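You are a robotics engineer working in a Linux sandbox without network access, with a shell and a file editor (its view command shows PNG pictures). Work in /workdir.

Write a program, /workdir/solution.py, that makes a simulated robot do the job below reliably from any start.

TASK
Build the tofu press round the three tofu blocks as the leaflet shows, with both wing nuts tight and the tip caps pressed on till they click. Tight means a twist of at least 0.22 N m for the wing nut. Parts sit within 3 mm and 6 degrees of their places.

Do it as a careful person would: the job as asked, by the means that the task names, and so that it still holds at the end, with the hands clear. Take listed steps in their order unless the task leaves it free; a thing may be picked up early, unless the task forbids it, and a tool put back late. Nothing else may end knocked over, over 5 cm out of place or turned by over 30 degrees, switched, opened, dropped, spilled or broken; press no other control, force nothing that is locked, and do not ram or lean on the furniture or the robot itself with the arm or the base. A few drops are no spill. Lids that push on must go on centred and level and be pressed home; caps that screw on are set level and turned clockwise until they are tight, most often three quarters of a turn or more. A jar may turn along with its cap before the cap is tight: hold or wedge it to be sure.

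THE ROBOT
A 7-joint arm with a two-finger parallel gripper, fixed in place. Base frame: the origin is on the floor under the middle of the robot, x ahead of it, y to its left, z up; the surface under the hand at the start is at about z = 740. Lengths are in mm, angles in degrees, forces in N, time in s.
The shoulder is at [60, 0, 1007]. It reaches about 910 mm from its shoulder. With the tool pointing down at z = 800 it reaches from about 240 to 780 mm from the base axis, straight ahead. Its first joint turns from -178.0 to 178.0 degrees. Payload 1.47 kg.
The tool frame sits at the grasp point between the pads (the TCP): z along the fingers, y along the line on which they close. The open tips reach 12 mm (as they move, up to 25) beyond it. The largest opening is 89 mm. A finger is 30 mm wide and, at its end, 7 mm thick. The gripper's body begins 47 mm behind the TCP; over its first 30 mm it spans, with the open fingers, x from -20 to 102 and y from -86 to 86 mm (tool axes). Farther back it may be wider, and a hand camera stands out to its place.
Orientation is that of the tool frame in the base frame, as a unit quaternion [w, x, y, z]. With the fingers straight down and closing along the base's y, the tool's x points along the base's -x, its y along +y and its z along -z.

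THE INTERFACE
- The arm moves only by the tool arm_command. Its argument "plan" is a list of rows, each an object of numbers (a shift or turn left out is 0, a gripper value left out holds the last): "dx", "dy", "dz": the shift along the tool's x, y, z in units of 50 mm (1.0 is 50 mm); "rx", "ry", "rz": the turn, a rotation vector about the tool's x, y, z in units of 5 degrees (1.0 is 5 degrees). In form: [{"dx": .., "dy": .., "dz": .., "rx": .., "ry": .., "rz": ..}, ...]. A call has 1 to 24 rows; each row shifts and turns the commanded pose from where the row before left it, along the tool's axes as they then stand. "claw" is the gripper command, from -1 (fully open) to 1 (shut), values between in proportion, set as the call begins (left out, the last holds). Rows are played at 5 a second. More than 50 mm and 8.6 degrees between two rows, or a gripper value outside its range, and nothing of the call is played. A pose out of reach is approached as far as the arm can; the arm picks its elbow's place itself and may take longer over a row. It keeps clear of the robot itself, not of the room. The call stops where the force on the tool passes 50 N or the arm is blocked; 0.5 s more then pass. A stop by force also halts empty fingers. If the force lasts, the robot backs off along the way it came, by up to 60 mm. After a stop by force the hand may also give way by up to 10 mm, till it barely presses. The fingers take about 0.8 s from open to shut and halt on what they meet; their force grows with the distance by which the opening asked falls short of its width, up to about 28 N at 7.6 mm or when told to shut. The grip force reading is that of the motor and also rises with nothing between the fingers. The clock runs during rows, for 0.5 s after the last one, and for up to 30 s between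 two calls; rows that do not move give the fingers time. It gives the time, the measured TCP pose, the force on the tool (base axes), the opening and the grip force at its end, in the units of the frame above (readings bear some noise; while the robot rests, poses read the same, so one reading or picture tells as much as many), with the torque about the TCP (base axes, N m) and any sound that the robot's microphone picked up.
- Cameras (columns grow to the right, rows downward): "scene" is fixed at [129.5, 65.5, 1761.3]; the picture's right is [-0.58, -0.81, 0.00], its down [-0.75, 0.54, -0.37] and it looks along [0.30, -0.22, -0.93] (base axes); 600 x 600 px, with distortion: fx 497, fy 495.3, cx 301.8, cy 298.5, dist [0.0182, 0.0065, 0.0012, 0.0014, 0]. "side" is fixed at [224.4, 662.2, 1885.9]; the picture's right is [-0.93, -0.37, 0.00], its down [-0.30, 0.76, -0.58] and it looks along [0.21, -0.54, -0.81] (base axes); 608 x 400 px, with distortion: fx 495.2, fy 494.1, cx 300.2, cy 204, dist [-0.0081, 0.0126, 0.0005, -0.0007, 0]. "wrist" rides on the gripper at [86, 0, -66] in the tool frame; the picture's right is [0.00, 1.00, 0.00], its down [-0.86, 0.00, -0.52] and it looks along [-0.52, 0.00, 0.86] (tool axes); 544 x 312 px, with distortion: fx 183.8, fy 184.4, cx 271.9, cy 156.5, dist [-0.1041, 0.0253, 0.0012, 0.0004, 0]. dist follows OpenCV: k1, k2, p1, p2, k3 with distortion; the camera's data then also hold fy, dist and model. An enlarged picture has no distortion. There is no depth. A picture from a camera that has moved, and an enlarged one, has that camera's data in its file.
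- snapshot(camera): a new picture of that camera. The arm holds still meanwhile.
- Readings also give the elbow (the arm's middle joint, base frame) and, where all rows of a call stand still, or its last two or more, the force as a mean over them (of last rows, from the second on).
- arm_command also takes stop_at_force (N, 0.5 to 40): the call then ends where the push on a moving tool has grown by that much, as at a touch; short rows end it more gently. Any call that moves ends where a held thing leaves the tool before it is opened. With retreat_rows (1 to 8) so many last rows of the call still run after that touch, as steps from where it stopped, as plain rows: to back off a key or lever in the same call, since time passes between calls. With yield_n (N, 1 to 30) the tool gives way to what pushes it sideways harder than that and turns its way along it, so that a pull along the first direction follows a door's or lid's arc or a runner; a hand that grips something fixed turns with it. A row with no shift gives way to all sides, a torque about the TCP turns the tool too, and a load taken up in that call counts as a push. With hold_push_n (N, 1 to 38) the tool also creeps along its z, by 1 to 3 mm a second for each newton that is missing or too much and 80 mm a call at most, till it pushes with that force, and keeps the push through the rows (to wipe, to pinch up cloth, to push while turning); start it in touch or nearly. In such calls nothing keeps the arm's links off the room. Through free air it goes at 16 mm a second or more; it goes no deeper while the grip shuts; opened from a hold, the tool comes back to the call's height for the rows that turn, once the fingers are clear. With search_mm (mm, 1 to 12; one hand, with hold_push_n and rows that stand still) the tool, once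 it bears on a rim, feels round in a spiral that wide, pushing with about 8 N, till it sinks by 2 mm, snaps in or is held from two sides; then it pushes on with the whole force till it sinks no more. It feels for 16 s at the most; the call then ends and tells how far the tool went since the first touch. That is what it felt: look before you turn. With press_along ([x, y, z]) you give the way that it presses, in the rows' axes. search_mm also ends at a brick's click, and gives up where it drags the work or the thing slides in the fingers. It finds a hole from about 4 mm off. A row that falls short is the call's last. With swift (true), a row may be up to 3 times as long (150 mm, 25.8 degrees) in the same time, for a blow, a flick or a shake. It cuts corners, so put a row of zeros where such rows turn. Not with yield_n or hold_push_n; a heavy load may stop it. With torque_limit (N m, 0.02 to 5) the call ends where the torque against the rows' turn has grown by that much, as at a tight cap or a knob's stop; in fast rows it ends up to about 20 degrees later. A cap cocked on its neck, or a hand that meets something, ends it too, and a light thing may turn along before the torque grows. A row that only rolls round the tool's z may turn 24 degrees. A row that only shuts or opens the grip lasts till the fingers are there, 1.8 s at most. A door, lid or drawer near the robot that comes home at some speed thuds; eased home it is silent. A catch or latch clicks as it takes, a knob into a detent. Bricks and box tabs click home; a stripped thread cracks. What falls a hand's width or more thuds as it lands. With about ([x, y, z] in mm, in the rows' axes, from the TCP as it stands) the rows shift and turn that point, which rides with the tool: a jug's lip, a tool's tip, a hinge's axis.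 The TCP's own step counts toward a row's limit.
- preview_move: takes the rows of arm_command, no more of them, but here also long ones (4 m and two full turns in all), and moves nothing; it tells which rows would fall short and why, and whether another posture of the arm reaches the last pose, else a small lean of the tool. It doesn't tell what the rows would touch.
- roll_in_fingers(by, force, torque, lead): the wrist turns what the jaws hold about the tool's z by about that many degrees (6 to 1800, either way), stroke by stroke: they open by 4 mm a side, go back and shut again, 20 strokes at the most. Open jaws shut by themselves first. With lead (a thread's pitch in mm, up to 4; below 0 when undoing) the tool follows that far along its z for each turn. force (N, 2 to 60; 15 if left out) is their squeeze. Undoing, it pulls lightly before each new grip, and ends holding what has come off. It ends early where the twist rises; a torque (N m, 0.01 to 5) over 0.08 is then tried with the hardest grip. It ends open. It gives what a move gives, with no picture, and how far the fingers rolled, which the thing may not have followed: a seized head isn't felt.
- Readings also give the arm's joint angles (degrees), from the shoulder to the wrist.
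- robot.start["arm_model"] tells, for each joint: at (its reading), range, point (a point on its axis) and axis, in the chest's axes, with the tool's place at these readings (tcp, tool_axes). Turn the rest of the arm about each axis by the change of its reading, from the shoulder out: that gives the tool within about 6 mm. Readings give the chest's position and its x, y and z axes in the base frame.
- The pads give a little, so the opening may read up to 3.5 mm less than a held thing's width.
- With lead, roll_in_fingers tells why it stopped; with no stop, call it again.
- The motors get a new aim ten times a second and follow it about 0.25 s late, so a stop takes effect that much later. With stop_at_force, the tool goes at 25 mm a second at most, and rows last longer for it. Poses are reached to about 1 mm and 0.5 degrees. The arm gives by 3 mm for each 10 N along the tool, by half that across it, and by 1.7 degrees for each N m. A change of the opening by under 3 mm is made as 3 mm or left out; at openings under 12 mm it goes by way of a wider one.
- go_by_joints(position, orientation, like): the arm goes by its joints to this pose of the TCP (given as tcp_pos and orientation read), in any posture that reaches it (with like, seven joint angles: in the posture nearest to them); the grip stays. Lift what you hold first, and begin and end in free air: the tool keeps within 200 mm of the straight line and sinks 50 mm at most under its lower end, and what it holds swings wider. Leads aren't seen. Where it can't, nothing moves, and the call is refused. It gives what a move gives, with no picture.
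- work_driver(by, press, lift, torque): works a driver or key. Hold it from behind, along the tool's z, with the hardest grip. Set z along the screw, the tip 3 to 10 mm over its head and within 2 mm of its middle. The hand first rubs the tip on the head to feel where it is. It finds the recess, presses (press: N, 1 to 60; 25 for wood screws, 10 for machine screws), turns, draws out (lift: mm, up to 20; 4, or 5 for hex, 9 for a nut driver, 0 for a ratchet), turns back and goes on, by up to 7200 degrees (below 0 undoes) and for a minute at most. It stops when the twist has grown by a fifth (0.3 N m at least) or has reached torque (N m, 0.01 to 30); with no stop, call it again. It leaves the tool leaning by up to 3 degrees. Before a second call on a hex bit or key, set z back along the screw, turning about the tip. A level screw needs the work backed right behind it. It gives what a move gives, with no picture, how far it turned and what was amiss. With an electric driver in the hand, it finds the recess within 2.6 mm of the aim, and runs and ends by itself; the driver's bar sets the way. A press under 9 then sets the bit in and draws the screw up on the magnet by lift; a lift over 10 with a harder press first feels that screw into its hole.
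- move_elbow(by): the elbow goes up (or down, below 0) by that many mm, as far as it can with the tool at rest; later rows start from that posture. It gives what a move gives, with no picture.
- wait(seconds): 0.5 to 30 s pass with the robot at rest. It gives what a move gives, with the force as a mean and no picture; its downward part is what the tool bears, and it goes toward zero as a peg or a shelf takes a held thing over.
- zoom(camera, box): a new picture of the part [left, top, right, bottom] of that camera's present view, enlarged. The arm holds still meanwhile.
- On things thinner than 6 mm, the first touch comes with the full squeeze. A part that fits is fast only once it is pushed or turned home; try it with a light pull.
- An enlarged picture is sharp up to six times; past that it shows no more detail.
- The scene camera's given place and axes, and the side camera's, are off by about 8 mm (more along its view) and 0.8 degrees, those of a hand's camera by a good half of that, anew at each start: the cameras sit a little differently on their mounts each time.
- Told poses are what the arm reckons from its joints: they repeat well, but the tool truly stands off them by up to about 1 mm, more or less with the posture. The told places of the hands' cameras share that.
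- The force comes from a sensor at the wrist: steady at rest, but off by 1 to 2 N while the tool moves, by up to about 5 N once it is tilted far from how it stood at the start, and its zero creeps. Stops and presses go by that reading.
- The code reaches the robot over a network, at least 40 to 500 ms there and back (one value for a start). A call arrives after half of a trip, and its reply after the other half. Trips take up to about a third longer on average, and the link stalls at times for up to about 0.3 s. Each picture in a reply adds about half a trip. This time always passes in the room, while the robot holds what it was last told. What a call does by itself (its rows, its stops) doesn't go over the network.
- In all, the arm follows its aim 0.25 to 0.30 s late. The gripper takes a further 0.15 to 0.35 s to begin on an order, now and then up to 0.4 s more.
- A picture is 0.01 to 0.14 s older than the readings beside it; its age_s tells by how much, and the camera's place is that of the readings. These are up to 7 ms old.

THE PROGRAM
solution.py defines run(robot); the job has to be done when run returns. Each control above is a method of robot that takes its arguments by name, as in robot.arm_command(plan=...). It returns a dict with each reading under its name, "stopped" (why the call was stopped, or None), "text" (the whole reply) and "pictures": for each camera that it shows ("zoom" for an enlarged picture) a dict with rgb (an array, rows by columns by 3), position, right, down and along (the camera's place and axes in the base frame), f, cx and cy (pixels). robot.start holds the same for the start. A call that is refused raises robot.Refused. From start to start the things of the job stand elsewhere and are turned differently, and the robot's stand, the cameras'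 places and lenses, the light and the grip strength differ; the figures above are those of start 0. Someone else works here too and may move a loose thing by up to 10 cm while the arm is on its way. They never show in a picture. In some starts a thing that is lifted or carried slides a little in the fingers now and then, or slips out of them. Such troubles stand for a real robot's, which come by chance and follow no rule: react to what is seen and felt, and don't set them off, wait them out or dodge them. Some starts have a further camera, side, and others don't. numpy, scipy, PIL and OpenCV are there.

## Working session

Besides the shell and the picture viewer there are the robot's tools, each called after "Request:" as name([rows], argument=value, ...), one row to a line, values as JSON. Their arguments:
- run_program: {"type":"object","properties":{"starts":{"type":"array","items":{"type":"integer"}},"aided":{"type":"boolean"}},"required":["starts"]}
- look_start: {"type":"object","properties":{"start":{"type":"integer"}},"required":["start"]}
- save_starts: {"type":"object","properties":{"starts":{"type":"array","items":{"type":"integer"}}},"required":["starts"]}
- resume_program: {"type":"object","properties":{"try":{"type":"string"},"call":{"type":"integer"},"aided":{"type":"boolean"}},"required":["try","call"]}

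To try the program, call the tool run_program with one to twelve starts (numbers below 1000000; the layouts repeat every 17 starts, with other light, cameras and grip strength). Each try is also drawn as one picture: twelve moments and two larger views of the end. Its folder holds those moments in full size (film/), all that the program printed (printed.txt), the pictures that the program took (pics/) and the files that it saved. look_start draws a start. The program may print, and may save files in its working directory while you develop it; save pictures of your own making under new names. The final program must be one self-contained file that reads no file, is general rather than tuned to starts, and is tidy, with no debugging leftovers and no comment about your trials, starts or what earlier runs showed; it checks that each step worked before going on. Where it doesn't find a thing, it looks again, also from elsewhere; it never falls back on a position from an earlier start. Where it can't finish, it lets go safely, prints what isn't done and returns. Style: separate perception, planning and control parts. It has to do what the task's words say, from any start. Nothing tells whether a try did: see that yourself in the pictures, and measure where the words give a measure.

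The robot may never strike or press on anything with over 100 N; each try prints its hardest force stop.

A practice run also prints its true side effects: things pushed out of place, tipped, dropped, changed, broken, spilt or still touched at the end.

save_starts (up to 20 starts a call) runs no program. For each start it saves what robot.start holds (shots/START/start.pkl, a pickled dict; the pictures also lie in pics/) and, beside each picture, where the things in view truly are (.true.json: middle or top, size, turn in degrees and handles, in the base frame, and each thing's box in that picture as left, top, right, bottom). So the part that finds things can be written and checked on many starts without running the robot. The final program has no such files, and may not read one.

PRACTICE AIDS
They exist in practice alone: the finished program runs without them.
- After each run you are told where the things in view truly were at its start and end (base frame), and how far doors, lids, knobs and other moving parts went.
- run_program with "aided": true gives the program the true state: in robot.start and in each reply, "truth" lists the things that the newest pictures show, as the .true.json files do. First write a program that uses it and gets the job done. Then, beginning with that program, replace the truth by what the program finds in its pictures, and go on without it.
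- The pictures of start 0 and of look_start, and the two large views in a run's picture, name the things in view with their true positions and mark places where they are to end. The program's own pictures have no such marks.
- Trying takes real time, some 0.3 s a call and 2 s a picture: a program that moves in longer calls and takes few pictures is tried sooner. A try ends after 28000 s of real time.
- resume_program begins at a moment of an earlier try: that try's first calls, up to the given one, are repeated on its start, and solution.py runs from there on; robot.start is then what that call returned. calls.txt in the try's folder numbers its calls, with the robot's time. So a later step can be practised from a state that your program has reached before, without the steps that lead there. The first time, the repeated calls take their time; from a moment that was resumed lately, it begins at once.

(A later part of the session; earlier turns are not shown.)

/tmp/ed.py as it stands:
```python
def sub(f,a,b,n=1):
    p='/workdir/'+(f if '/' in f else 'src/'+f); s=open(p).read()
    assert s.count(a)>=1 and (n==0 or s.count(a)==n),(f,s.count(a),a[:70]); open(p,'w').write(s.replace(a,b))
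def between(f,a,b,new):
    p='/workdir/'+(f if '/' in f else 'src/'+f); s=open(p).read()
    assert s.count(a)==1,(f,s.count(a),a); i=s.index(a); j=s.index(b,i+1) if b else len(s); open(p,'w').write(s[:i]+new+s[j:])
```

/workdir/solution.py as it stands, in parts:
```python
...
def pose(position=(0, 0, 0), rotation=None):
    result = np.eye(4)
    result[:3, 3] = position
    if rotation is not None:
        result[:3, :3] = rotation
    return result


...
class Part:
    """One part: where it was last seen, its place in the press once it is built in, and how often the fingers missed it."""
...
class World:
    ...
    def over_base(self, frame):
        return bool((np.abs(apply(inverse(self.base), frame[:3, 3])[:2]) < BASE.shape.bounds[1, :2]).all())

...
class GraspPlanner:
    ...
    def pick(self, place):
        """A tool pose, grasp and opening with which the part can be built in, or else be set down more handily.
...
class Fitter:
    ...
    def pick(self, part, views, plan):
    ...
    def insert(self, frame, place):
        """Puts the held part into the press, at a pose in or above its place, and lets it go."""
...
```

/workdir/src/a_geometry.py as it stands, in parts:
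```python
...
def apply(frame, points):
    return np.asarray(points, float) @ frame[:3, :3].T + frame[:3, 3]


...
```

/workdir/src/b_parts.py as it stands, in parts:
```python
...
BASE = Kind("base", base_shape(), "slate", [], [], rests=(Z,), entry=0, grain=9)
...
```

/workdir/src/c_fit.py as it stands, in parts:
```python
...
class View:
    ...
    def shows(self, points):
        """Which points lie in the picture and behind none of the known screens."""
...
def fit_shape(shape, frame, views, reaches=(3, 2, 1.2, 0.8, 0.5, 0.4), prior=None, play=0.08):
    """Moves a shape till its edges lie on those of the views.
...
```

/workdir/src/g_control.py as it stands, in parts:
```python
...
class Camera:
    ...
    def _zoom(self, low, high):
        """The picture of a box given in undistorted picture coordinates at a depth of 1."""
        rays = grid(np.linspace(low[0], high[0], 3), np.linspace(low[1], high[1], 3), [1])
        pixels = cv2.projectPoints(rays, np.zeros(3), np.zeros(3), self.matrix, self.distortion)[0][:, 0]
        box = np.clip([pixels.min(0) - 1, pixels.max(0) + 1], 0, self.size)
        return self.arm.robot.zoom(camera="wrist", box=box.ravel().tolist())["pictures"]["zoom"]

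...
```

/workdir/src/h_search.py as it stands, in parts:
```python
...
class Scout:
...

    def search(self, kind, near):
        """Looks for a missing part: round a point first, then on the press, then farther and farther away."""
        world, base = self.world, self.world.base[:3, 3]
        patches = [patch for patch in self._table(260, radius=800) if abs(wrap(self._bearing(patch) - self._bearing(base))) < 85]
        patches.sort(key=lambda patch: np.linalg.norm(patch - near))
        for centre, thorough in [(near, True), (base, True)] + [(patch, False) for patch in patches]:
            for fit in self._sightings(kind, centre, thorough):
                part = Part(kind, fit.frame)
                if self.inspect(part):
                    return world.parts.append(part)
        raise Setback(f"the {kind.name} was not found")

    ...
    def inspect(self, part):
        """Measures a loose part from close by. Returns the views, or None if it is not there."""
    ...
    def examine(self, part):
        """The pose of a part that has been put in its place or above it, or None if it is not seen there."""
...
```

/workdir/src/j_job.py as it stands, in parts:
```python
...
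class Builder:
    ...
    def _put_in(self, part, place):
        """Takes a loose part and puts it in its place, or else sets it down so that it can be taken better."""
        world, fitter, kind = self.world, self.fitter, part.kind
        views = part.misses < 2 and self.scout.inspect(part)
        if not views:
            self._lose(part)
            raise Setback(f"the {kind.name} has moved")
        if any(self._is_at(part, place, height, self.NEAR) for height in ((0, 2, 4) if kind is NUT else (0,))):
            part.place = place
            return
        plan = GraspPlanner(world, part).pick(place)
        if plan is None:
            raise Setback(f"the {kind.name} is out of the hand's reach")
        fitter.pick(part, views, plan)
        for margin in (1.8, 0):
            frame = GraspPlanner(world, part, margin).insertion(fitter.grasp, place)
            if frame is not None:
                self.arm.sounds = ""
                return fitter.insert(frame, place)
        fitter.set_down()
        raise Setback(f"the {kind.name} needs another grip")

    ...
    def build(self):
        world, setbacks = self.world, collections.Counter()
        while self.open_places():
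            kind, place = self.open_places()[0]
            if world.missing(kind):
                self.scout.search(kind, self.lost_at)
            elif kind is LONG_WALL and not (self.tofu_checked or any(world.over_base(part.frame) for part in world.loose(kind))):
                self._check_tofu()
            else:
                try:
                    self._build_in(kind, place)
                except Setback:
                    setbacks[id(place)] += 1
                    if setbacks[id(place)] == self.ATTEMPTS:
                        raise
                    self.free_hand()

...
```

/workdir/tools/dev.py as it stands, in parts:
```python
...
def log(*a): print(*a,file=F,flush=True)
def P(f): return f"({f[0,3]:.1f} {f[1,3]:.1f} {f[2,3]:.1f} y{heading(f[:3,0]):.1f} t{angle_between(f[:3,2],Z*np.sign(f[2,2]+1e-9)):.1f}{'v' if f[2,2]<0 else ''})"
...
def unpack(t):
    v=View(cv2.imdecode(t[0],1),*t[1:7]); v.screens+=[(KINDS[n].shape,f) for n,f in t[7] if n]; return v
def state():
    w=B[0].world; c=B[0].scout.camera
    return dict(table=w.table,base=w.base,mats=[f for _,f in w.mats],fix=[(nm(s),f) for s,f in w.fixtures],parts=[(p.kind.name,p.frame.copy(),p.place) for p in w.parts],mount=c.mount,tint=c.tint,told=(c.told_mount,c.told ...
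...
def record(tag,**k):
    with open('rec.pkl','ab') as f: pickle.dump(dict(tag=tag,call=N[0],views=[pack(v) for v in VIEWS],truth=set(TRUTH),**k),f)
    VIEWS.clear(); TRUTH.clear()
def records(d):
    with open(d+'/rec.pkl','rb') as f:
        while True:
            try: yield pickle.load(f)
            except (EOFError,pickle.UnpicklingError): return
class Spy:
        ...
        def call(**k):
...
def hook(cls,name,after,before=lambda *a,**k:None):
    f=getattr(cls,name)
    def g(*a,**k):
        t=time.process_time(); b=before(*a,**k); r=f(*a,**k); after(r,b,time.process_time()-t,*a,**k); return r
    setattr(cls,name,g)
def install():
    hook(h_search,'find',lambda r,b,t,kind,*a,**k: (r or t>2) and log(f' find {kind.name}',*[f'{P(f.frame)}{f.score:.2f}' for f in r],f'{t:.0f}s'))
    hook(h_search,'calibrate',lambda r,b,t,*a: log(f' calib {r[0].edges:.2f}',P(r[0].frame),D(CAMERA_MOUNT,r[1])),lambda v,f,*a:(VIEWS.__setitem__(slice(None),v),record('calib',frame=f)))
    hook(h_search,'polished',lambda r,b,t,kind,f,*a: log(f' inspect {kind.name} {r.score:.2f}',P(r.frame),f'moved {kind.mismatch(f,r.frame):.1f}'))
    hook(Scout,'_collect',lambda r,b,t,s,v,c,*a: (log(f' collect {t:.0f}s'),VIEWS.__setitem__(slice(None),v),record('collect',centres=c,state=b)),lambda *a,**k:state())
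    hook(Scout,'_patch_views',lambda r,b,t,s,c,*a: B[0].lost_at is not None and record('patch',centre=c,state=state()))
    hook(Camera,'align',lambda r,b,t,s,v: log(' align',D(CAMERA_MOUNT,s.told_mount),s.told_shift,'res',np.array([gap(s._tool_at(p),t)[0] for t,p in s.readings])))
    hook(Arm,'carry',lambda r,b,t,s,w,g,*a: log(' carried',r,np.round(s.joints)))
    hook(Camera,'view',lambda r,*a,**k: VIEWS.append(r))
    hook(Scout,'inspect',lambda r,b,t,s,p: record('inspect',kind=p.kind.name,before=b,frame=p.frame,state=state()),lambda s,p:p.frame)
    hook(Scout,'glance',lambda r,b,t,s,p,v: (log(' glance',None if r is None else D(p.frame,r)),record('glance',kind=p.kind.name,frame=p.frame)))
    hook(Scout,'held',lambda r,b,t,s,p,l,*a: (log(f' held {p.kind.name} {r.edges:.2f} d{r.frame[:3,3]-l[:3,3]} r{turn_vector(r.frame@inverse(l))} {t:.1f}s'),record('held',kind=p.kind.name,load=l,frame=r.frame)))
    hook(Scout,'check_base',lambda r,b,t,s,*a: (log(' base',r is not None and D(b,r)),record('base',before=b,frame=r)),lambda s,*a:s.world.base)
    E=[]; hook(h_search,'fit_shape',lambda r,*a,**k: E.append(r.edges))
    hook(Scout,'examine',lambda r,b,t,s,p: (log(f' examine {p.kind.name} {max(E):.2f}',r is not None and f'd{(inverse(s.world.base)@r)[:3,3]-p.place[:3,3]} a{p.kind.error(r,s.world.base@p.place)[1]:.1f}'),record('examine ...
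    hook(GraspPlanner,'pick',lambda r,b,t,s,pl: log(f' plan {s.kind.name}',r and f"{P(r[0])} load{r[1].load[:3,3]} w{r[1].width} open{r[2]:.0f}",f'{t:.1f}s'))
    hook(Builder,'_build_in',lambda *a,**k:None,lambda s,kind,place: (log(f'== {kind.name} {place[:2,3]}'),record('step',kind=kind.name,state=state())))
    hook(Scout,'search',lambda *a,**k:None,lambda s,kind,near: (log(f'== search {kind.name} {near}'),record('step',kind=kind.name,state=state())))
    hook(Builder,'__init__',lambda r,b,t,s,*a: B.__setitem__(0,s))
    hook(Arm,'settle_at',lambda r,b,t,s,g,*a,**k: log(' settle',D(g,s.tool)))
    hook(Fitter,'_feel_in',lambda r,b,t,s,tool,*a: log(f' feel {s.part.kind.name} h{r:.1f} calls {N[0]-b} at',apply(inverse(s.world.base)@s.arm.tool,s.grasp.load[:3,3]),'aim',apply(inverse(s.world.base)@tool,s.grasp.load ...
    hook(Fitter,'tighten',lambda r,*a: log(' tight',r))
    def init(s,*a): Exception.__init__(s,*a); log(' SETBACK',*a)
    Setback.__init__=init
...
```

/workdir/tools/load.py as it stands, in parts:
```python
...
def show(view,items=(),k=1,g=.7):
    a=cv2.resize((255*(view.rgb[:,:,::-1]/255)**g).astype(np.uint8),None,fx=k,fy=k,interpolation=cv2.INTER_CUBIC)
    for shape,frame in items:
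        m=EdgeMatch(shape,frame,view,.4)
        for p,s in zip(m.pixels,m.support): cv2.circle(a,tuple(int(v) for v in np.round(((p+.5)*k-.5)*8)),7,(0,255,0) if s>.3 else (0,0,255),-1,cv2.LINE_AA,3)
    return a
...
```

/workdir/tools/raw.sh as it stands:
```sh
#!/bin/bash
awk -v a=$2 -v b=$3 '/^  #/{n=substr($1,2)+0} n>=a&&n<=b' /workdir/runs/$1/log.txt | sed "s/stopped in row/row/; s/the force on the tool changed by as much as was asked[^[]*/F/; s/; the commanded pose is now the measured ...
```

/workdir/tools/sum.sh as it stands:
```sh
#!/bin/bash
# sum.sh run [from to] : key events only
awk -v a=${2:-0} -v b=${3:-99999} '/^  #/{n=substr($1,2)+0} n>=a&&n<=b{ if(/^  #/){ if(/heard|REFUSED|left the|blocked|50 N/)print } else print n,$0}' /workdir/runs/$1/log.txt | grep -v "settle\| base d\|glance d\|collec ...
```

View /workdir/runs/024_start120/film.png

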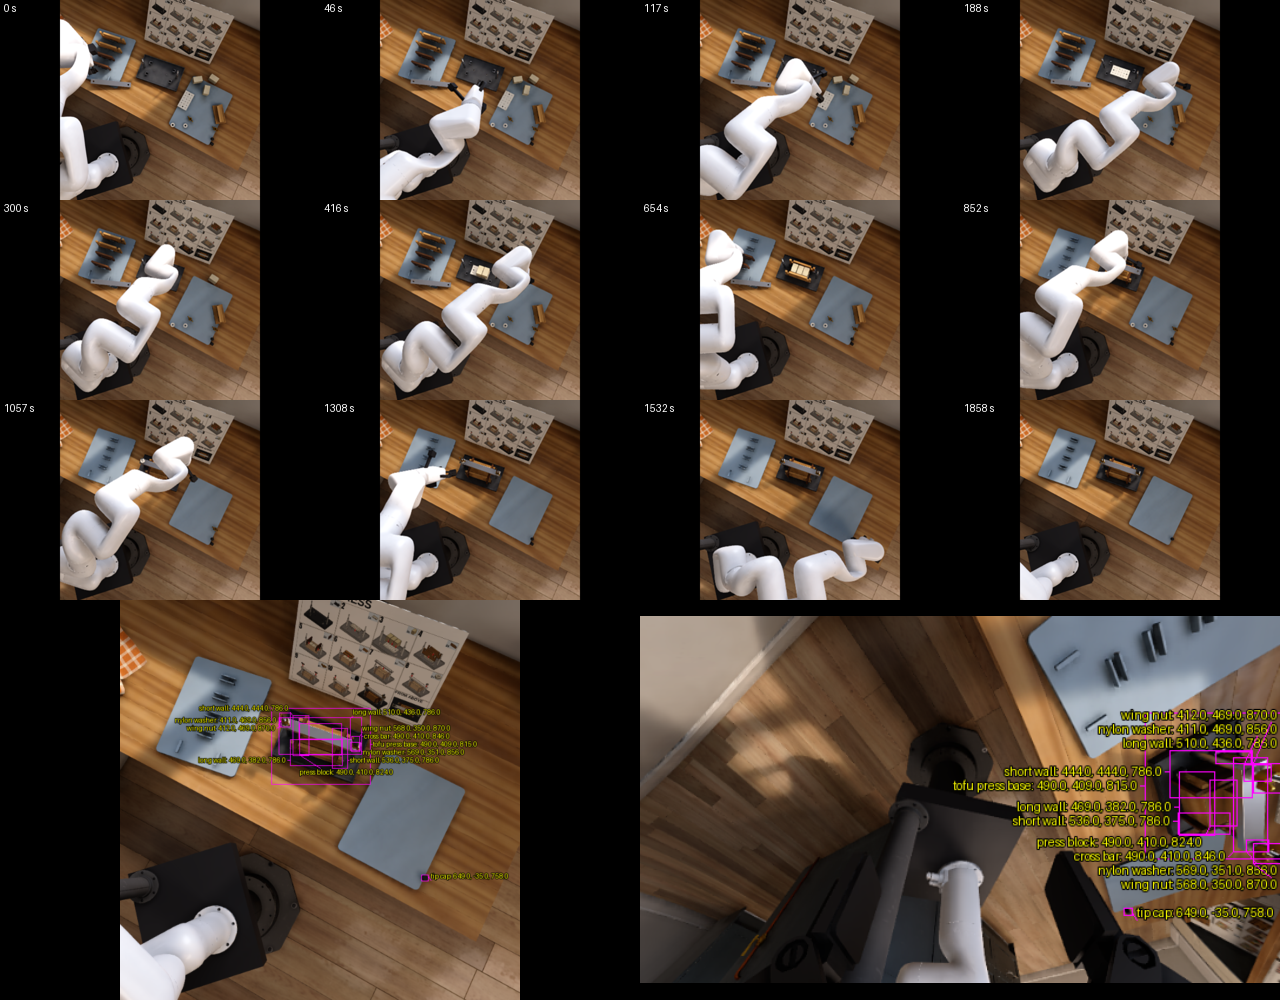

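```bash
cd /workdir/runs/024_start120 && ls; ls pics | wc -l; awk 'NR>880 && NR<1030' calls.txt | cut -c1-150 | grep -n "claw" | tail -12; sed -n '1,2p' calls.txt | cut -c1-200
```

```text
calls.txt
film
film.png
pics
printed.txt
solution.py
838
1 3.0 s go_by_joints
2 4.3 s wait
```

```bash
cd /workdir/runs/024_start120 && awk '$2>1290 && $2<1480' calls.txt | awk '{printf "%s:%d:%s ", $1,$2,substr($4,1,3)}'; echo; ls pics | grep png | awk 'NR>215' | head -70 | tr '\n' ' '; ls film
```

```text
829:1291:arm 830:1293:arm 831:1297:arm 832:1298:arm 833:1300:arm 834:1302:go_ 835:1303:arm 836:1304:wai 837:1305:zoo 838:1308:go_ 839:1309:wai 840:1309:zoo 841:1313:arm 842:1317:go_ 843:1318:wai 844:1321:arm 845:1327:arm 846:1329:arm 847:1331:arm 848:1333:arm 849:1338:arm 850:1340:arm 851:1342:arm 852:1344:arm 853:1350:arm 854:1351:arm 855:1354:arm 856:1356:arm 857:1361:arm 858:1363:arm 859:1366:arm 860:1368:arm 861:1373:arm 862:1375:arm 863:1378:arm 864:1379:arm 865:1384:arm 866:1386:arm 867:1389:arm 868:1391:arm 869:1396:arm 870:1398:arm 871:1401:arm 872:1402:arm 873:1408:arm 874:1410:arm 875:1412:arm 876:1414:arm 877:1420:arm 878:1422:arm 879:1424:arm 880:1426:arm 881:1432:arm 882:1436:arm 883:1438:arm 884:1441:arm 885:1442:arm 886:1449:arm 887:1454:arm 888:1456:arm 889:1458:arm 890:1460:arm 891:1466:arm 892:1470:arm 893:1472:arm 894:1475:arm 895:1476:arm 896:1479:arm 
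1250_zoom.png 1253_zoom.png 1254_zoom.png 1255_zoom.png 1256_zoom.png 1259_zoom.png 125_zoom.png 1260_zoom.png 1261_zoom.png 1262_zoom.png 126_zoom.png 127_zoom.png 144_zoom.png 147_zoom.png 151_zoom.png 154_zoom.png 158_zoom.png 174_zoom.png 178_zoom.png 179_zoom.png 180_zoom.png 181_zoom.png 194_zoom.png 199_zoom.png 203_zoom.png 207_zoom.png 211_zoom.png 226_zoom.png 231_zoom.png 232_zoom.png 233_zoom.png 234_zoom.png 235_zoom.png 247_zoom.png 253_zoom.png 258_zoom.png 261_zoom.png 266_zoom.png 281_zoom.png 285_zoom.png 286_zoom.png 287_zoom.png 288_zoom.png 302_zoom.png 303_zoom.png 304_zoom.png 305_zoom.png 306_zoom.png 313_zoom.png 321_zoom.png 325_zoom.png 330_zoom.png 344_zoom.png 349_zoom.png 350_zoom.png 351_zoom.png 352_zoom.png 353_zoom.png 367_zoom.png 370_zoom.png 373_zoom.png 378_zoom.png 381_zoom.png 387_zoom.png 390_zoom.png 393_zoom.png 398_zoom.png 401_zoom.png 406_zoom.png 412_zoom.png 00_0s.png
01_46s.png
02_117s.png
03_188s.png
04_300s.png
05_416s.png
06_654s.png
07_852s.png
08_1057s.png
09_1308s.png
10_1532s.png
11_1858s.png
```

```bash
cd /workdir/runs/024_start120 && awk '$2>1478 && $2<1580' calls.txt | awk '{printf "%s:%d:%s ", $1,$2,substr($4,1,3)}'; python - <<'EOF'
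import cv2,numpy as np
ims=[cv2.imread(f'film/{n}.png') for n in ('00_0s','09_1308s','10_1532s','11_1858s')]
print(ims[0].shape)
s=ims[0].shape[0]/600
out=[cv2.resize(i[int(330*s):int(480*s),int(380*s):int(530*s)],(300,300),interpolation=cv2.INTER_CUBIC) for i in ims]
cv2.imwrite('/tmp/m.png',np.hstack(out))
EOF
```

```text
896:1479:arm 897:1480:arm 898:1482:arm 899:1483:arm 900:1485:arm 901:1486:arm 902:1487:arm 903:1489:arm 904:1491:arm 905:1492:arm 906:1493:arm 907:1495:arm 908:1496:arm 909:1498:arm 910:1500:arm 911:1502:arm 912:1503:wai 913:1504:arm 914:1506:arm 915:1508:go_ 916:1510:arm 917:1511:wai 918:1511:zoo 919:1514:go_ 920:1515:wai 921:1516:zoo 922:1520:go_ 923:1521:wai 924:1522:zoo 925:1525:go_ 926:1526:wai 927:1526:zoo 928:1529:arm 929:1531:go_ 930:1533:wai 931:1533:zoo 932:1534:arm 933:1536:arm 934:1538:arm 935:1540:arm 936:1541:wai 937:1541:zoo 938:1547:arm 939:1551:arm 940:1553:wai 941:1553:zoo 942:1553:zoo 943:1553:zoo 944:1553:zoo 945:1554:zoo 946:1555:arm 947:1557:arm 948:1558:arm 949:1562:arm 950:1563:arm 951:1565:arm 952:1568:arm 953:1571:arm 954:1574:arm (400, 640, 3)
```

View /tmp/m.png

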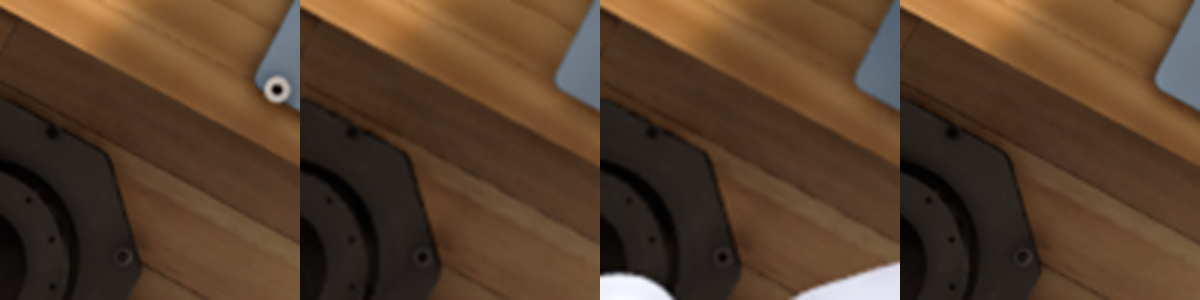

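```bash
cd /workdir/runs/024_start120 && awk '$1>954 && $1<1030' calls.txt | awk '{printf "%s:%s ", $1,substr($4,1,1)}'; cat > /workdir/tools/pics.py <<'EOF'
"""pics.py RUN width cols call... : the zoom pictures of given calls (or a-b) of a plain run"""
import sys,glob,cv2,numpy as np,os
d='/workdir/runs/'+sys.argv[1].replace('_','_start'); w,cols=int(sys.argv[2]),int(sys.argv[3])
calls=[int(l.split()[0]) for l in open(d+'/calls.txt') if 'zoom' in l]
files=sorted(glob.glob(d+'/pics/*_zoom.png'),key=lambda f:int(os.path.basename(f).split('_')[0]))
want=[c for a in sys.argv[4:] for c in calls if int(a.split('-')[0])<=c<=int(a.split('-')[-1])]
ims=[]
for c in want:
    i=cv2.imread(files[calls.index(c)]); i=cv2.resize(i,(w,int(w*.574)),interpolation=cv2.INTER_AREA)
    i=np.uint8(255*(i/255)**0.7); cv2.putText(i,str(c),(3,12),0,.4,(0,255,255)); ims.append(i)
ims+=[ims[0]*0]*(-len(ims)%cols)
cv2.imwrite('/tmp/m.png',np.vstack([np.hstack(ims[i:i+cols]) for i in range(0,len(ims),cols)])); print(len(calls),len(files))
EOF
python /workdir/tools/pics.py 024_120 270 4 931-941 955-1005
```

```text
955:g 956:a 957:w 958:z 959:z 960:z 961:z 962:g 963:w 964:z 965:z 966:z 967:z 968:g 969:w 970:z 971:z 972:z 973:z 974:g 975:w 976:z 977:z 978:z 979:z 980:g 981:w 982:z 983:z 984:z 985:z 986:g 987:w 988:z 989:z 990:z 991:z 992:g 993:w 994:z 995:z 996:z 997:z 998:g 999:w 1000:z 1001:z 1002:z 1003:z 1004:g 1005:w 1006:z 1007:z 1008:z 1009:z 1010:g 1011:w 1012:z 1013:z 1014:z 1015:z 1016:g 1017:w 1018:z 1019:z 1020:z 1021:z 1022:g 1023:w 1024:z 1025:z 1026:z 1027:z 1028:g 1029:w 416 416
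```

View /tmp/m.png

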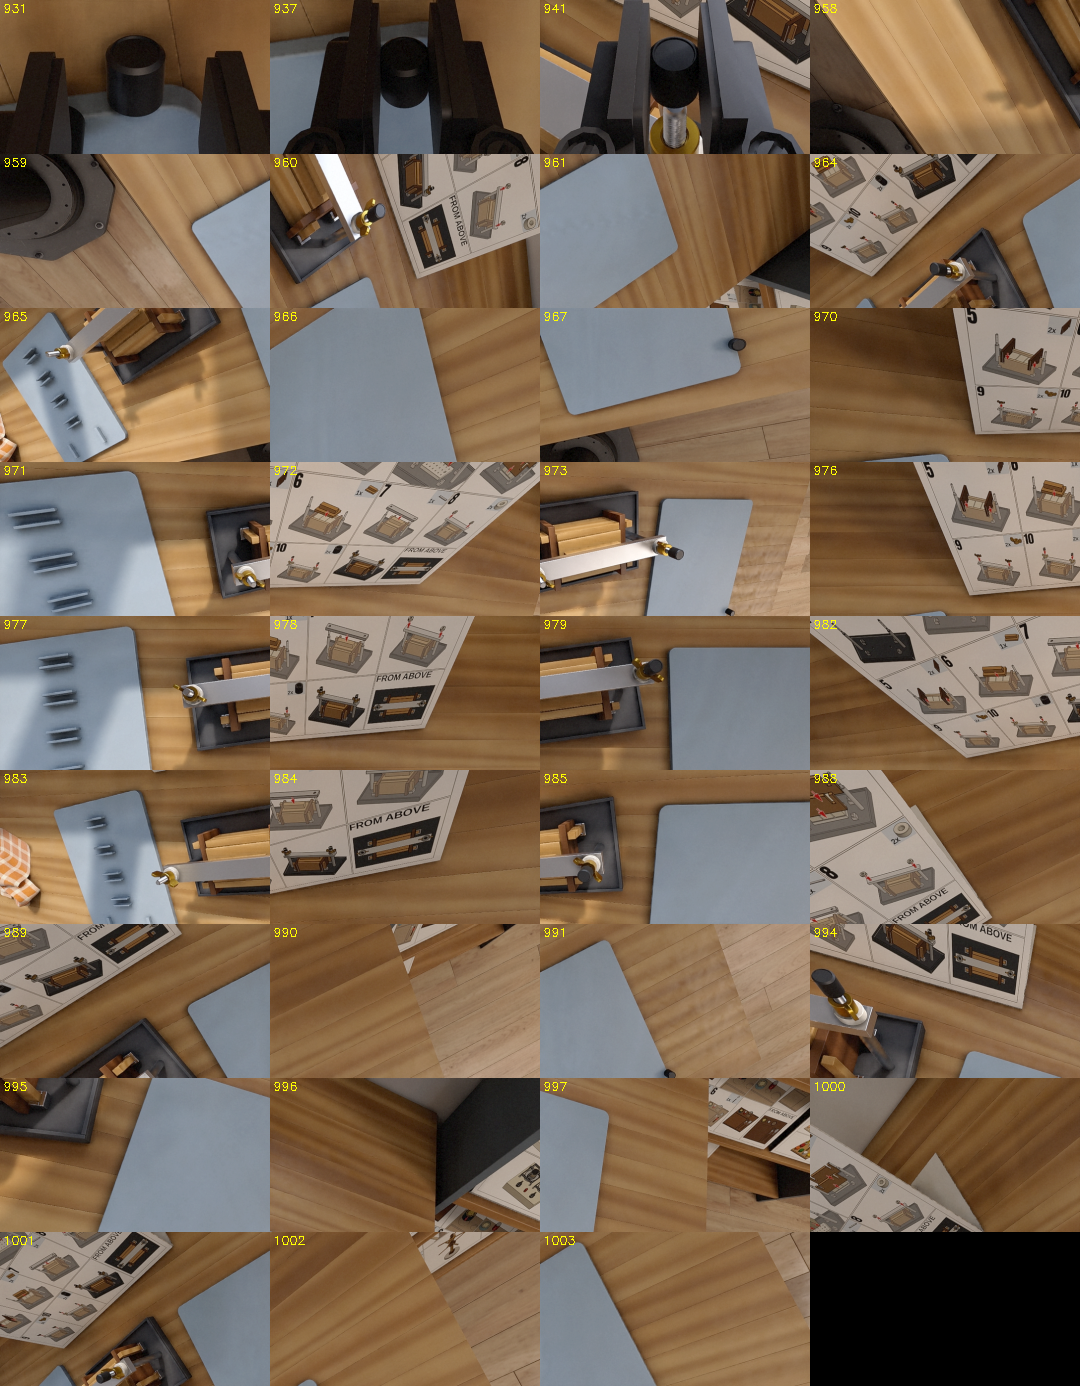

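```bash
cd /workdir && python - <<'EOF'
import sys; sys.path.insert(0,'tools')
from ed import *
sub('h_search.py','''    def search(self, kind, near):
        """Looks for a missing part: round a point first, then on the press, then farther and farther away."""
        world, base = self.world, self.world.base[:3, 3]
''','''    def search(self, kind, near, place):
        """Looks for a missing part: at its place, round a point, on the press, and then farther and farther away."""
        world, base = self.world, self.world.base[:3, 3]
        part = Part(kind, self.examine(Part(kind, world.base @ place, place)) if world.over_base(pose(near)) else None)
        if part.frame is not None and self.inspect(part):
            return world.parts.append(part)
''')
sub('j_job.py','self.scout.search(kind, self.lost_at)','self.scout.search(kind, self.lost_at, place)')
sub('j_job.py','''                self.arm.sounds = ""
''','')
sub('j_job.py','''        fitter.pick(part, views, plan)
''','''        self.arm.sounds = ""
        fitter.pick(part, views, plan)
''')
sub('tools/dev.py','lambda s,kind,near: (log','lambda s,kind,near,*a: (log')
sub('tools/dev.py','''    def init(s,*a)''','''    hook(WayPlanner,'corners',lambda r,b,t,s,j,g: r is None and (log(' noway',np.round(j),P(g)),record('noway',joints=j,goal=g,state=state())))
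    hook(h_search,'plan_view',lambda r,b,t,w,tg,*a,**k: r is None and log(' noview',tg))
    def init(s,*a)''')
EOF
cp solution.py /workdir/fallback_solution.py; cp tools/devsol.py solution.py; cat solution.py
```

```text
import sys; sys.path.insert(0,'/workdir/tools')
import dev
def run(robot): dev.main(robot)
```

Request:
run_program(starts=[120,121,122,123])

```text
start 120: the program ran to its end; ended at 1855 s after 1207 calls; force stops 0; side effects: none; picture: runs/025_start120/film.png
truly, at the start (base frame, mm): tofu press base middle [490.0, 409.0, 815.0], turned 143.0 degrees; drain plate middle [580.0, 209.0, 755.0], turned -136.0 degrees; tofu block middle [677.0, 301.0, 771.0], turned 82.0 degrees; tofu block middle [768.0, 280.0, 761.0], turned -143.0 degrees; tofu block middle [704.0, 228.0, 771.0], turned 150.0 degrees; long wall middle [248.0, 640.0, 780.0], turned -37.0 degrees; short wall middle [177.0, 544.0, 780.0], turned -37.0 degrees; long wall middle [284.0, 688.0, 780.0], turned -37.0 degrees; short wall middle [213.0, 592.0, 780.0], turned -37.0 degrees; press block middle [730.0, 81.0, 766.0], turned 81.0 degrees; cross bar middle [201.0, 432.0, 761.0], turned 159.0 degrees; nylon washer middle [467.0, 100.0, 754.0], turned 170.0 degrees; nylon washer middle [532.0, 76.0, 754.0], turned -125.0 degrees; wing nut middle [682.0, 11.0, 760.0], turned 126.0 degrees; tip cap middle [649.0, -35.0, 758.0], turned -94.0 degrees; wing nut middle [569.0, 103.0, 760.0], turned 115.0 degrees
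truly, at the end (base frame, mm): tofu press base middle [490.0, 409.0, 815.0], turned 143.0 degrees; drain plate middle [490.0, 410.0, 761.0], turned 143.0 degrees; tofu block middle [516.0, 390.0, 787.0], turned 143.0 degrees; tofu block middle [464.0, 429.0, 787.0], turned 143.0 degrees; tofu block middle [490.0, 409.0, 787.0], turned 143.0 degrees; long wall middle [510.0, 437.0, 786.0], turned 143.0 degrees; short wall middle [536.0, 374.0, 786.0], turned -127.0 degrees; long wall middle [469.0, 382.0, 786.0], turned 143.0 degrees; short wall middle [444.0, 444.0, 786.0], turned -127.0 degrees; press block middle [490.0, 409.0, 824.0], turned -37.0 degrees; cross bar middle [490.0, 410.0, 846.0], turned -37.0 degrees; nylon washer middle [568.0, 350.0, 856.0], turned -163.0 degrees; nylon washer middle [411.0, 469.0, 856.0], turned -85.0 degrees; wing nut middle [412.0, 468.0, 870.0], turned 128.0 degrees; tip cap middle [649.0, -35.0, 758.0], turned -94.0 degrees; wing nut middle [568.0, 350.0, 870.0], turned 112.0 degrees
Stopped: the tip cap was not found. Not built in: tip cap, tip cap.
real 2045 cpu 153 calls 1207

start 121: the program ran to its end; ended at 2726 s after 1960 calls; force stops 0; side effects: none; picture: runs/025_start121/film.png
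truly, at the start (base frame, mm): tofu press base middle [425.0, -18.0, 815.0], turned -11.0 degrees; drain plate middle [407.0, -199.0, 755.0], turned 159.0 degrees; tofu block middle [535.0, -215.0, 771.0], turned 70.0 degrees; tofu block middle [539.0, -306.0, 771.0], turned -18.0 degrees; tofu block middle [673.0, -302.0, 761.0], turned 113.0 degrees; long wall middle [468.0, 295.0, 780.0], turned -79.0 degrees; short wall middle [350.0, 272.0, 780.0], turned -79.0 degrees; long wall middle [527.0, 307.0, 780.0], turned -79.0 degrees; short wall middle [409.0, 284.0, 780.0], turned -79.0 degrees; press block middle [438.0, -378.0, 766.0], turned 0.0 degrees; cross bar middle [291.0, 260.0, 764.0], turned -79.0 degrees; nylon washer middle [239.0, -200.0, 751.0], turned 161.0 degrees; nylon washer middle [421.0, -300.0, 754.0], turned -53.0 degrees; wing nut middle [341.0, -465.0, 750.0], turned 114.0 degrees; tip cap middle [295.0, -283.0, 758.0], turned -103.0 degrees; wing nut middle [249.0, -449.0, 752.0], turned -71.0 degrees
truly, at the end (base frame, mm): tofu press base middle [419.0, -17.0, 815.0], turned -11.0 degrees; drain plate middle [419.0, -17.0, 761.0], turned 169.0 degrees; tofu block middle [419.0, -17.0, 787.0], turned 169.0 degrees; tofu block middle [451.0, -23.0, 787.0], turned -11.0 degrees; tofu block middle [387.0, -11.0, 787.0], turned 169.0 degrees; long wall middle [425.0, 16.0, 786.0], turned 169.0 degrees; short wall middle [475.0, -28.0, 786.0], turned -101.0 degrees; long wall middle [413.0, -50.0, 786.0], turned 169.0 degrees; short wall middle [362.0, -6.0, 786.0], turned -101.0 degrees; press block middle [419.0, -17.0, 824.0], turned -11.0 degrees; cross bar middle [419.0, -17.0, 846.0], turned 169.0 degrees; nylon washer middle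 [516.0, -36.0, 856.0], turned -172.0 degrees; nylon washer middle [323.0, 1.0, 856.0], turned -9.0 degrees; wing nut middle [573.0, -291.0, 749.0], turned -155.0 degrees; tip cap middle [295.0, -283.0, 758.0], turned -103.0 degrees; wing nut middle [515.0, -35.0, 870.0], turned -111.0 degrees
Stopped: the wing nut does not go in. Not built in: wing nut, tip cap, tip cap.
real 3112 cpu 158 calls 1960

start 122: the program ran to its end; ended at 1877 s after 1104 calls; force stops 0; side effects: none; picture: runs/025_start122/film.png
truly, at the start (base frame, mm): tofu press base middle [517.0, 364.0, 815.0], turned -38.0 degrees; drain plate middle [653.0, 175.0, 755.0], turned -45.0 degrees; tofu block middle [738.0, 259.0, 771.0], turned -53.0 degrees; tofu block middle [747.0, 190.0, 771.0], turned -45.0 degrees; tofu block middle [881.0, 182.0, 761.0], turned -45.0 degrees; long wall middle [279.0, 599.0, 780.0], turned -37.0 degrees; short wall middle [206.0, 504.0, 780.0], turned -37.0 degrees; long wall middle [315.0, 647.0, 780.0], turned -37.0 degrees; short wall middle [242.0, 551.0, 780.0], turned -37.0 degrees; press block middle [789.0, 58.0, 766.0], turned -145.0 degrees; cross bar middle [170.0, 456.0, 764.0], turned -37.0 degrees; nylon washer middle [740.0, -45.0, 744.0], turned -42.0 degrees; nylon washer middle [491.0, 55.0, 751.0], turned 83.0 degrees; wing nut middle [568.0, 67.0, 760.0], turned -45.0 degrees; tip cap middle [630.0, -68.0, 758.0], turned 126.0 degrees; wing nut middle [677.0, 15.0, 760.0], turned -96.0 degrees
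truly, at the end (base frame, mm): tofu press base middle [517.0, 364.0, 815.0], turned -38.0 degrees; drain plate middle [516.0, 363.0, 761.0], turned -38.0 degrees; tofu block middle [543.0, 344.0, 787.0], turned 143.0 degrees; tofu block middle [516.0, 363.0, 787.0], turned -38.0 degrees; tofu block middle [490.0, 383.0, 787.0], turned -37.0 degrees; long wall middle [537.0, 390.0, 786.0], turned 143.0 degrees; short wall middle [563.0, 328.0, 786.0], turned -128.0 degrees; long wall middle [496.0, 336.0, 786.0], turned 143.0 degrees; short wall middle [471.0, 398.0, 786.0], turned -128.0 degrees; press block middle [516.0, 363.0, 824.0], turned 143.0 degrees; cross bar middle [517.0, 363.0, 846.0], turned 143.0 degrees; nylon washer middle [439.0, 424.0, 856.0], turned 19.0 degrees; nylon washer middle [594.0, 304.0, 856.0], turned 52.0 degrees; wing nut middle [594.0, 304.0, 870.0], turned -63.0 degrees; tip cap middle [439.0, 423.0, 890.0], turned -167.0 degrees; wing nut middle [439.0, 423.0, 870.0], turned -47.0 degrees
The press is built: both wing nuts are tight and both caps have clicked on.
real 2180 cpu 143 calls 1104

start 123: the program ran to its end; ended at 1664 s after 1187 calls; force stops 0; side effects: none; picture: runs/025_start123/film.png
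truly, at the start (base frame, mm): tofu press base middle [536.0, 278.0, 815.0], turned 77.0 degrees; drain plate middle [667.0, 94.0, 755.0], turned -45.0 degrees; tofu block middle [868.0, 296.0, 761.0], turned 98.0 degrees; tofu block middle [824.0, 50.0, 771.0], turned -175.0 degrees; tofu block middle [742.0, 230.0, 766.0], turned 106.0 degrees; long wall middle [328.0, 503.0, 780.0], turned -58.0 degrees; short wall middle [227.0, 439.0, 780.0], turned -58.0 degrees; long wall middle [379.0, 535.0, 780.0], turned -58.0 degrees; short wall middle [277.0, 471.0, 780.0], turned -58.0 degrees; press block middle [781.0, -30.0, 766.0], turned -31.0 degrees; cross bar middle [152.0, 362.0, 752.0], turned -56.0 degrees; nylon washer middle [585.0, 84.0, 754.0], turned 31.0 degrees; nylon washer middle [494.0, -7.0, 754.0], turned -14.0 degrees; wing nut middle [661.0, 6.0, 760.0], turned -128.0 degrees; tip cap middle [653.0, -69.0, 758.0], turned 116.0 degrees; wing nut middle [563.0, -71.0, 760.0], turned 81.0 degrees
truly, at the end (base frame, mm): tofu press base middle [537.0, 278.0, 815.0], turned 77.0 degrees; drain plate middle [537.0, 278.0, 761.0], turned -103.0 degrees; tofu block middle [544.0, 311.0, 787.0], turned -103.0 degrees; tofu block middle [530.0, 247.0, 787.0], turned -103.0 degrees; tofu block middle [537.0, 279.0, 787.0], turned 77.0 degrees; long wall middle [570.0, 271.0, 786.0], turned -102.0 degrees; short wall middle [524.0, 221.0, 786.0], turned 167.0 degrees; long wall middle [503.0, 286.0, 786.0], turned -102.0 degrees; short wall middle [549.0, 335.0, 786.0], turned 167.0 degrees; press block middle [537.0, 278.0, 824.0], turned 77.0 degrees; cross bar middle [537.0, 279.0, 846.0], turned -103.0 degrees; nylon washer middle [558.0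, 374.0, 856.0], turned 60.0 degrees; nylon washer middle [516.0, 183.0, 856.0], turned 2.0 degrees; wing nut middle [558.0, 374.0, 870.0], turned -68.0 degrees; tip cap middle [515.0, 182.0, 890.0], turned 143.0 degrees; wing nut middle [515.0, 182.0, 870.0], turned 82.0 degrees
The press is built: both wing nuts are tight and both caps have clicked on.
real 2001 cpu 155 calls 1187
```

```bash
cd /workdir && python tools/sb.py 025 && tools/sum.sh 025_start120 900 1000 | tail -32 | cut -c1-110 | head -22; grep -c "noway\|noview" runs/025*/log.txt; tools/sum.sh 025_start121 840 1130 130 | head -60
```

```text
025_120 |T slid@272 |C noway@958x12 nothome@958 noway@958x4 moved@958 noway@958x13 refused@1116 short@1119 refused@1130x2 lost@1201
025_121 |T slip@248 |N the hand has no room to turn th@871 stuck@969x7 slip@1635 stage@1684x2 stuck@1805 the hand has no room to turn th@1852 stuck@1950 slip@1955
025_122 |T slid@240 stage@336
025_123 |P slip@103 |T slid@278 stage@374
958 SETBACK there is no clear way
958 noway [-60. 63. 91. 123. 53. 26. -123.] (551.2 328.5 999.9 y33.7 t10.0v)
958 SETBACK there is no clear way
958 SETBACK the tip cap has moved
958 == search tip cap [568.35 348.42 890.68]
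958 noway [-60. 63. 91. 123. 53. 26. -123.] (494.2 338.0 974.5 y43.2 t27.1v)
958 SETBACK there is no clear way
958 noway [-60. 63. 91. 123. 53. 26. -123.] (531.9 283.0 974.5 y25.7 t27.1v)
958 SETBACK there is no clear way
958 noway [-60. 63. 91. 123. 53. 26. -123.] (522.9 269.3 956.3 y84.7 t34.6v)
958 SETBACK there is no clear way
958 noway [-60. 63. 91. 123. 53. 26. -123.] (551.2 328.5 999.9 y33.7 t10.0v)
958 SETBACK there is no clear way
958 noway [-60. 63. 91. 123. 53. 26. -123.] (482.7 317.1 956.3 y44.7 t34.6v)
958 SETBACK there is no clear way
958 noway [-60. 63. 91. 123. 53. 26. -123.] (550.5 301.8 991.4 y30.2 t17.6v)
958 SETBACK there is no clear way
958 examine tip cap 0.00 False
958 noway [-60. 63. 91. 123. 53. 26. -123.] (436.9 421.6 1110.3 y42.2 t24.7v)
958 SETBACK there is no clear way
958 noway [-60. 63. 91. 123. 53. 26. -123.] (441.5 207.3 1091.3 y82.2 t33.1v)
958 SETBACK there is no clear way
runs/025_start120/log.txt:32
runs/025_start121/log.txt:0
runs/025_start122/log.txt:0
runs/025_start123/log.txt:0
848 held nut 0.71 d[-0.07 0.14 -0.] r[-0. -0.01 0.05]
851 carried True [-27. -37. 23. 152. 15. 68. -4.]
852 held nut 0.71 d[-0.05 0. -1.99] r[0.01 -0.46 -0.2]
861 feel nut h-0.7 calls 1 at [98.14 -0.41 137.26] aim [97.95 -0.25 138.]
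871 examine nut 0.70 d[0.23 -0.21 6.8] a0.1
871 SETBACK the hand has no room to turn the nut
871 == nut [98. 0.]
879 inspect nut 0.64 (328.9 0.0 877.6 y-101.1 t0.0) moved 0.4
879 plan nut (334.4 -1.0 895.3 y-11.1 t5.0v) load[-4. -0. 18.02] w41.1 open55
891 held nut 0.70 d[0.05 0.17 0.] r[0. 0.01 0.08]
893 carried True [-1. -33. -0. 153. 1. 65. 9.]
894 held nut 0.70 d[0.02 0.01 -0.] r[0. 0.01 0.03]
907 feel nut h21.9 calls 7 at [97.35 -0.98 159.93] aim [98. 0. 138.]
909 held nut 0.70 d[-0.18 -0. -0.] r[0. -0.01 0.1]
932 feel nut h21.5 calls 17 at [96.43 -1.19 159.43] aim [97.86 0.07 138.]
934 held nut 0.69 d[-0.17 0. -0.44] r[0.01 -3.24 -0.02]
967 feel nut h21.1 calls 27 at [95.94 0.2 159.09] aim [97.88 -0.13 138.]
969 held nut 0.67 d[-0.45 0.02 -0.7] r[0.01 -5.19 0.08]
969 SETBACK the nut does not go in
973 carried True [-17. 25. -11. 114. 7. 38. -3.]
974 held nut 0.68 d[-0. 0.01 0.] r[0. -0.04 0.14]
979 == nut [98. 0.]
985 inspect nut 0.64 (539.5 -252.7 760.0 y-119.8 t0.0) moved 0.7
985 plan nut (540.8 -253.5 778.1 y-29.8 t5.0v) load[0. -0. 18.02] w41.1 open55
995 held nut 0.68 d[-0.09 0.18 -0.] r[-0. -0.01 0.36]
998 carried True [-11. -34. 10. 153. 6. 66. -9.]
999 held nut 0.68 d[-0.01 -0.01 -0.] r[-0. 0. 0.1]
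1012 feel nut h21.9 calls 7 at [97.5 -0.96 159.91] aim [97.99 -0.01 138.]
1014 held nut 0.64 d[-0.32 -0.01 -0.] r[0. -0.03 -0.18]
1037 feel nut h21.1 calls 17 at [96.28 -0.6 159.16] aim [97.87 -0.04 138.]
1039 held nut 0.67 d[-0.21 -0.02 -0.61] r[0.01 -4.87 -0.17]
1072 feel nut h20.9 calls 27 at [96.6 -0.17 158.86] aim [98.01 0.06 138.]
1074 held nut 0.67 d[-0.53 -0.04 -0.89] r[0.02 -8.12 -0.37]
1074 SETBACK the nut does not go in
1078 carried True [-24. 25. -4. 114. 2. 40. 0.]
1079 held nut 0.67 d[-0.04 -0. 0.] r[0. -0.02 0.07]
1084 == nut [98. 0.]
1090 inspect nut 0.64 (538.3 -252.6 759.6 y-120.9 t0.0) moved 1.6
1090 plan nut (539.6 -253.4 778.1 y-30.9 t5.0v) load[0. -0. 18.02] w41.1 open55
1100 held nut 0.67 d[0.18 0.12 0.] r[0. 0. -0.36]
1103 carried True [-11. -34. 10. 153. 6. 65. -9.]
1104 held nut 0.66 d[0.02 0.01 0.] r[0. -0. 0.15]
1117 feel nut h21.8 calls 7 at [97.42 -1.39 159.78] aim [98.11 -0.15 138.]
1119 held nut 0.66 d[-0.26 -0.02 -0.] r[0. -0.04 -0.07]
```

```bash
cd /workdir && tools/raw.sh 025_start121 884 900 | cut -c1-150; grep " base " runs/025_start121/log.txt | tail -22 | head -5; grep -h carried runs/02[135]*/log.txt | sed 's/.*\[//; s/\]//' | awk '{a=$3<0?-$3:$3; if(a>30)print}' | tr -s ' ' | head -30;  grep -h carried runs/02[135]*/log.txt | wc -l; grep -h REFUSED runs/0*/log.txt | cut -c1-260 | sed 's/.*REFUSED//' | sort | uniq | head -12
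```

```text
 #884 go_ t1321 [336.3,-1.1,920.2] F[-0.1,-0.2,0.3] T0.02 w54.7 g0.1 
 #885 wai t1322 [336.7,-1.6,920.7] F[-0.0,-0.1,0.4] T0.01 w54.7 g0.1 
 glance d[-0.14 0. 0.0] r[ 0. 0. -0.1]
 #887 arm4 {sf: 4} t1324 [335.0,-0.6,901.6] F[0.0,-0.4,0.6] T0.01 w54.7 g0.0 
 #888 arm6 {sf: 4} t1326 [334.7,-0.9,896.2] F[-0.0,-0.0,0.5] T0.02 w54.7 g0.1 
 #889 arm1 {claw: 1.0} t1328 [334.5,-0.9,895.3] F[-0.1,-0.1,0.5] T0.02 w41.2 g27.2 
 #890 arm6 t1329 [335.1,-1.3,927.5] F[-0.1,-0.1,0.1] T0.01 w41.2 g28.1 
 #891 wai t1330 [335.1,-1.3,927.4] F[0.0,-0.2,-0.0] T0.02 w41.2 g28.3 
 held wing nut 0.70 d[0.05 0.17 0. ] r[0. 0.01 0.0] 0.1s
 #893 arm3 t1332 [334.9,-1.5,925.5] F[-0.0,-0.1,-0.0] T0.02 w41.2 g27.5 
 carried True [ -1. -33. -0. 153. 1. 65. 9.]
 #894 wai t1333 [335.0,-1.5,925.5] F[-0.0,-0.1,0.0] T0.02 w41.2 g27.4 
 held wing nut 0.70 d[ 0.02 0.01 -0. ] r[0. 0.01 0.0] 0.0s
 base d[-1.78 0.24 -0. ] r[-0. -0. -0.0]
 #900 arm4 t1336 [336.7,-1.5,925.0] F[-0.0,-0.3,0.0] T0.01 w41.2 g27.7 
 settle d[0.23 0.05 0.1] r[ 0.09 -0.05 0.0]
 base d[ 0.11 -0.24  0.  ] r[0.   0.   0.05]
 base d[-0.32 -0.37  0.  ] r[0.   0.   0.06]
 base d[ 0.03 -0.2   0.  ] r[0.   0.   0.05]
 base d[ 0.4  -0.37  0.  ] r[0.   0.   0.26]
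 base d[ 0.42 -0.3   0.  ] r[0.   0.   0.27]
-35. 2. 37. -1. -14. 3. 10. 0.2s
 -95. 37. 66. 135. 80. 52. -155.
 12. 4. 36. 162. -75. 96. 166.
 -65. 26. 32. 134. 91. 75. -157.
 22. 33. 35. 99. -22. 55. -154.
 8. 45. 54. 92. -30. 69. -122.
 24. 29. 31. 103. -18. 53. -127.
 92. 20. -36. 111. 6. 46. 44.
 68. 40. -34. 80. 23. 67. 68.
 79. 25. -38. 103. 12. 56. 75.
 68. 29. -32. 89. 16. 67. 70.
 -49. 77. 78. 119. 51. 22. -138.
 -2. 42. 44. 90. -20. 63. -98.
 65. 37. -35. 85. 23. 65. 63.
 71. 24. -38. 105. 17. 57. 64.
 68. 28. -36. 93. 18. 66. 64.
396
 it found no way there; nothing moved [  17.  -26.    0.  126.   23.  110. -158.]
 it found no way there; nothing moved [ 13.   3.   0. 130. -20.  54.  20.]
 it found no way there; nothing moved [ 30.   4.   0. 144.   0. -27.  -0.]
 it found no way there; nothing moved [ 31.   6.   0. 152.   2. -48.  -1.]
 it found no way there; nothing moved [-45.  -9.   0. 151. -28. -29.  12.]
 it found no way there; nothing moved [116.  -9.   0. 138. -34.  52.  37.]
 it found no way there; nothing moved [118. -16.   0. 147. -38.  66.  98.]
 it found no way there; nothing moved [121. -10.   0. 108. -25.  80.  28.]
 it found no way there; nothing moved [122.  -9.   0. 107. -25.  80.  28.]
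 it found no way there; nothing moved [122.  -9.   0. 108. -25.  80.  28.]
 it found no way there; nothing moved [137. -13.   0. 126.   0.  31.  -0.]
 it found no way there; nothing moved [145.   3.   0.  94. -25.  79.  24.]
```

```bash
cd /workdir && awk '/^  #/{n=substr($1,2)+0} /^ base/&&n>840{printf "%d%s; ",n,$0}' runs/025_start121/log.txt | tr -s ' ' | sed 's/ base//g; s/r\[[^]]*\]//g' | cut -c1-900; cat > /tmp/v.py <<'EOF'
import sys; sys.path.insert(0,'/workdir/tools')
from dev import *
from load import show
ims=[]
for r in records('/workdir/runs/025_start121'):
    if r['tag']=='base' and r['call'] in range(850,902):
        v=unpack(r['views'][-1]); f=fit_shape(BASE.shape,r['frame'],[v],()); f0=fit_shape(BASE.shape,r['before'],[v],())
        print(r['call'],f.edges,f0.edges,v.shows(apply(r['frame'],BASE.shape.skin)).mean(),len(f.matches[0].points))
        a=show(v).copy()
        for p in f.matches[0].pixels: cv2.circle(a,tuple(np.int32(p)),1,(0,0,255),-1)
        ims.append(cv2.resize(a,(560,560*a.shape[0]//a.shape[1]),interpolation=cv2.INTER_AREA))
h=min(i.shape[0] for i in ims); cv2.imwrite('/tmp/m.png',np.hstack([i[:h] for i in ims]))
EOF
python /tmp/v.py
```

```text
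852 d[-0.04 -0.07 -0. ] ; 894 d[-1.78 0.24 -0. ] ; 909 d[-0.14 0.08 0. ] ; 934 d[-0.12 -0.13 0. ] ; 999 d[-0.01 -0.1 0. ] ; 1014 d[-0.13 -0.11 0. ] ; 1039 d[ 0.01 -0. 0. ] ; 1104 d[ 0.11 -0.24 0. ] ; 1119 d[-0.32 -0.37 0. ] ; 1144 d[ 0.03 -0.2 0. ] ; 1210 d[ 0.4 -0.37 0. ] ; 1227 d[ 0.42 -0.3 0. ] ; 1252 d[ 0.86 -0.32 0. ] ; 1317 d[0.01 0.1 0. ] ; 1334 d[-0.04 -0.09 0. ] ; 1359 d[-0.16 -0.09 0. ] ; 1424 d[-0.26 -0.07 0. ] ; 1441 d[-0.31 -0.18 0. ] ; 1466 d[-0.13 0.05 0. ] ; 1531 d[ 0.11 -0.02 0. ] ; 1546 d[-0.04 -0.01 0. ] ; 1571 d[-0.36 0.03 0. ] ; 1728 d[ 2.04 -0.51 0. ] ; 1745 d[0. 0. 0.] ; 1770 d[0. 0. 0.] ; 1835 d[2.33 0.49 0. ] ; 1873 d[-0.96 -0.05 0. ] ; 1890 d[-0.96 0.31 0. ] ; 1915 d[-0.88 0.01 0. ] ; 
857 0.6459764464400801 0.5937124580114153 0.19802494802494802 160
899 0.6068199729846867 0.5534570364231668 0.19698544698544698 160
```

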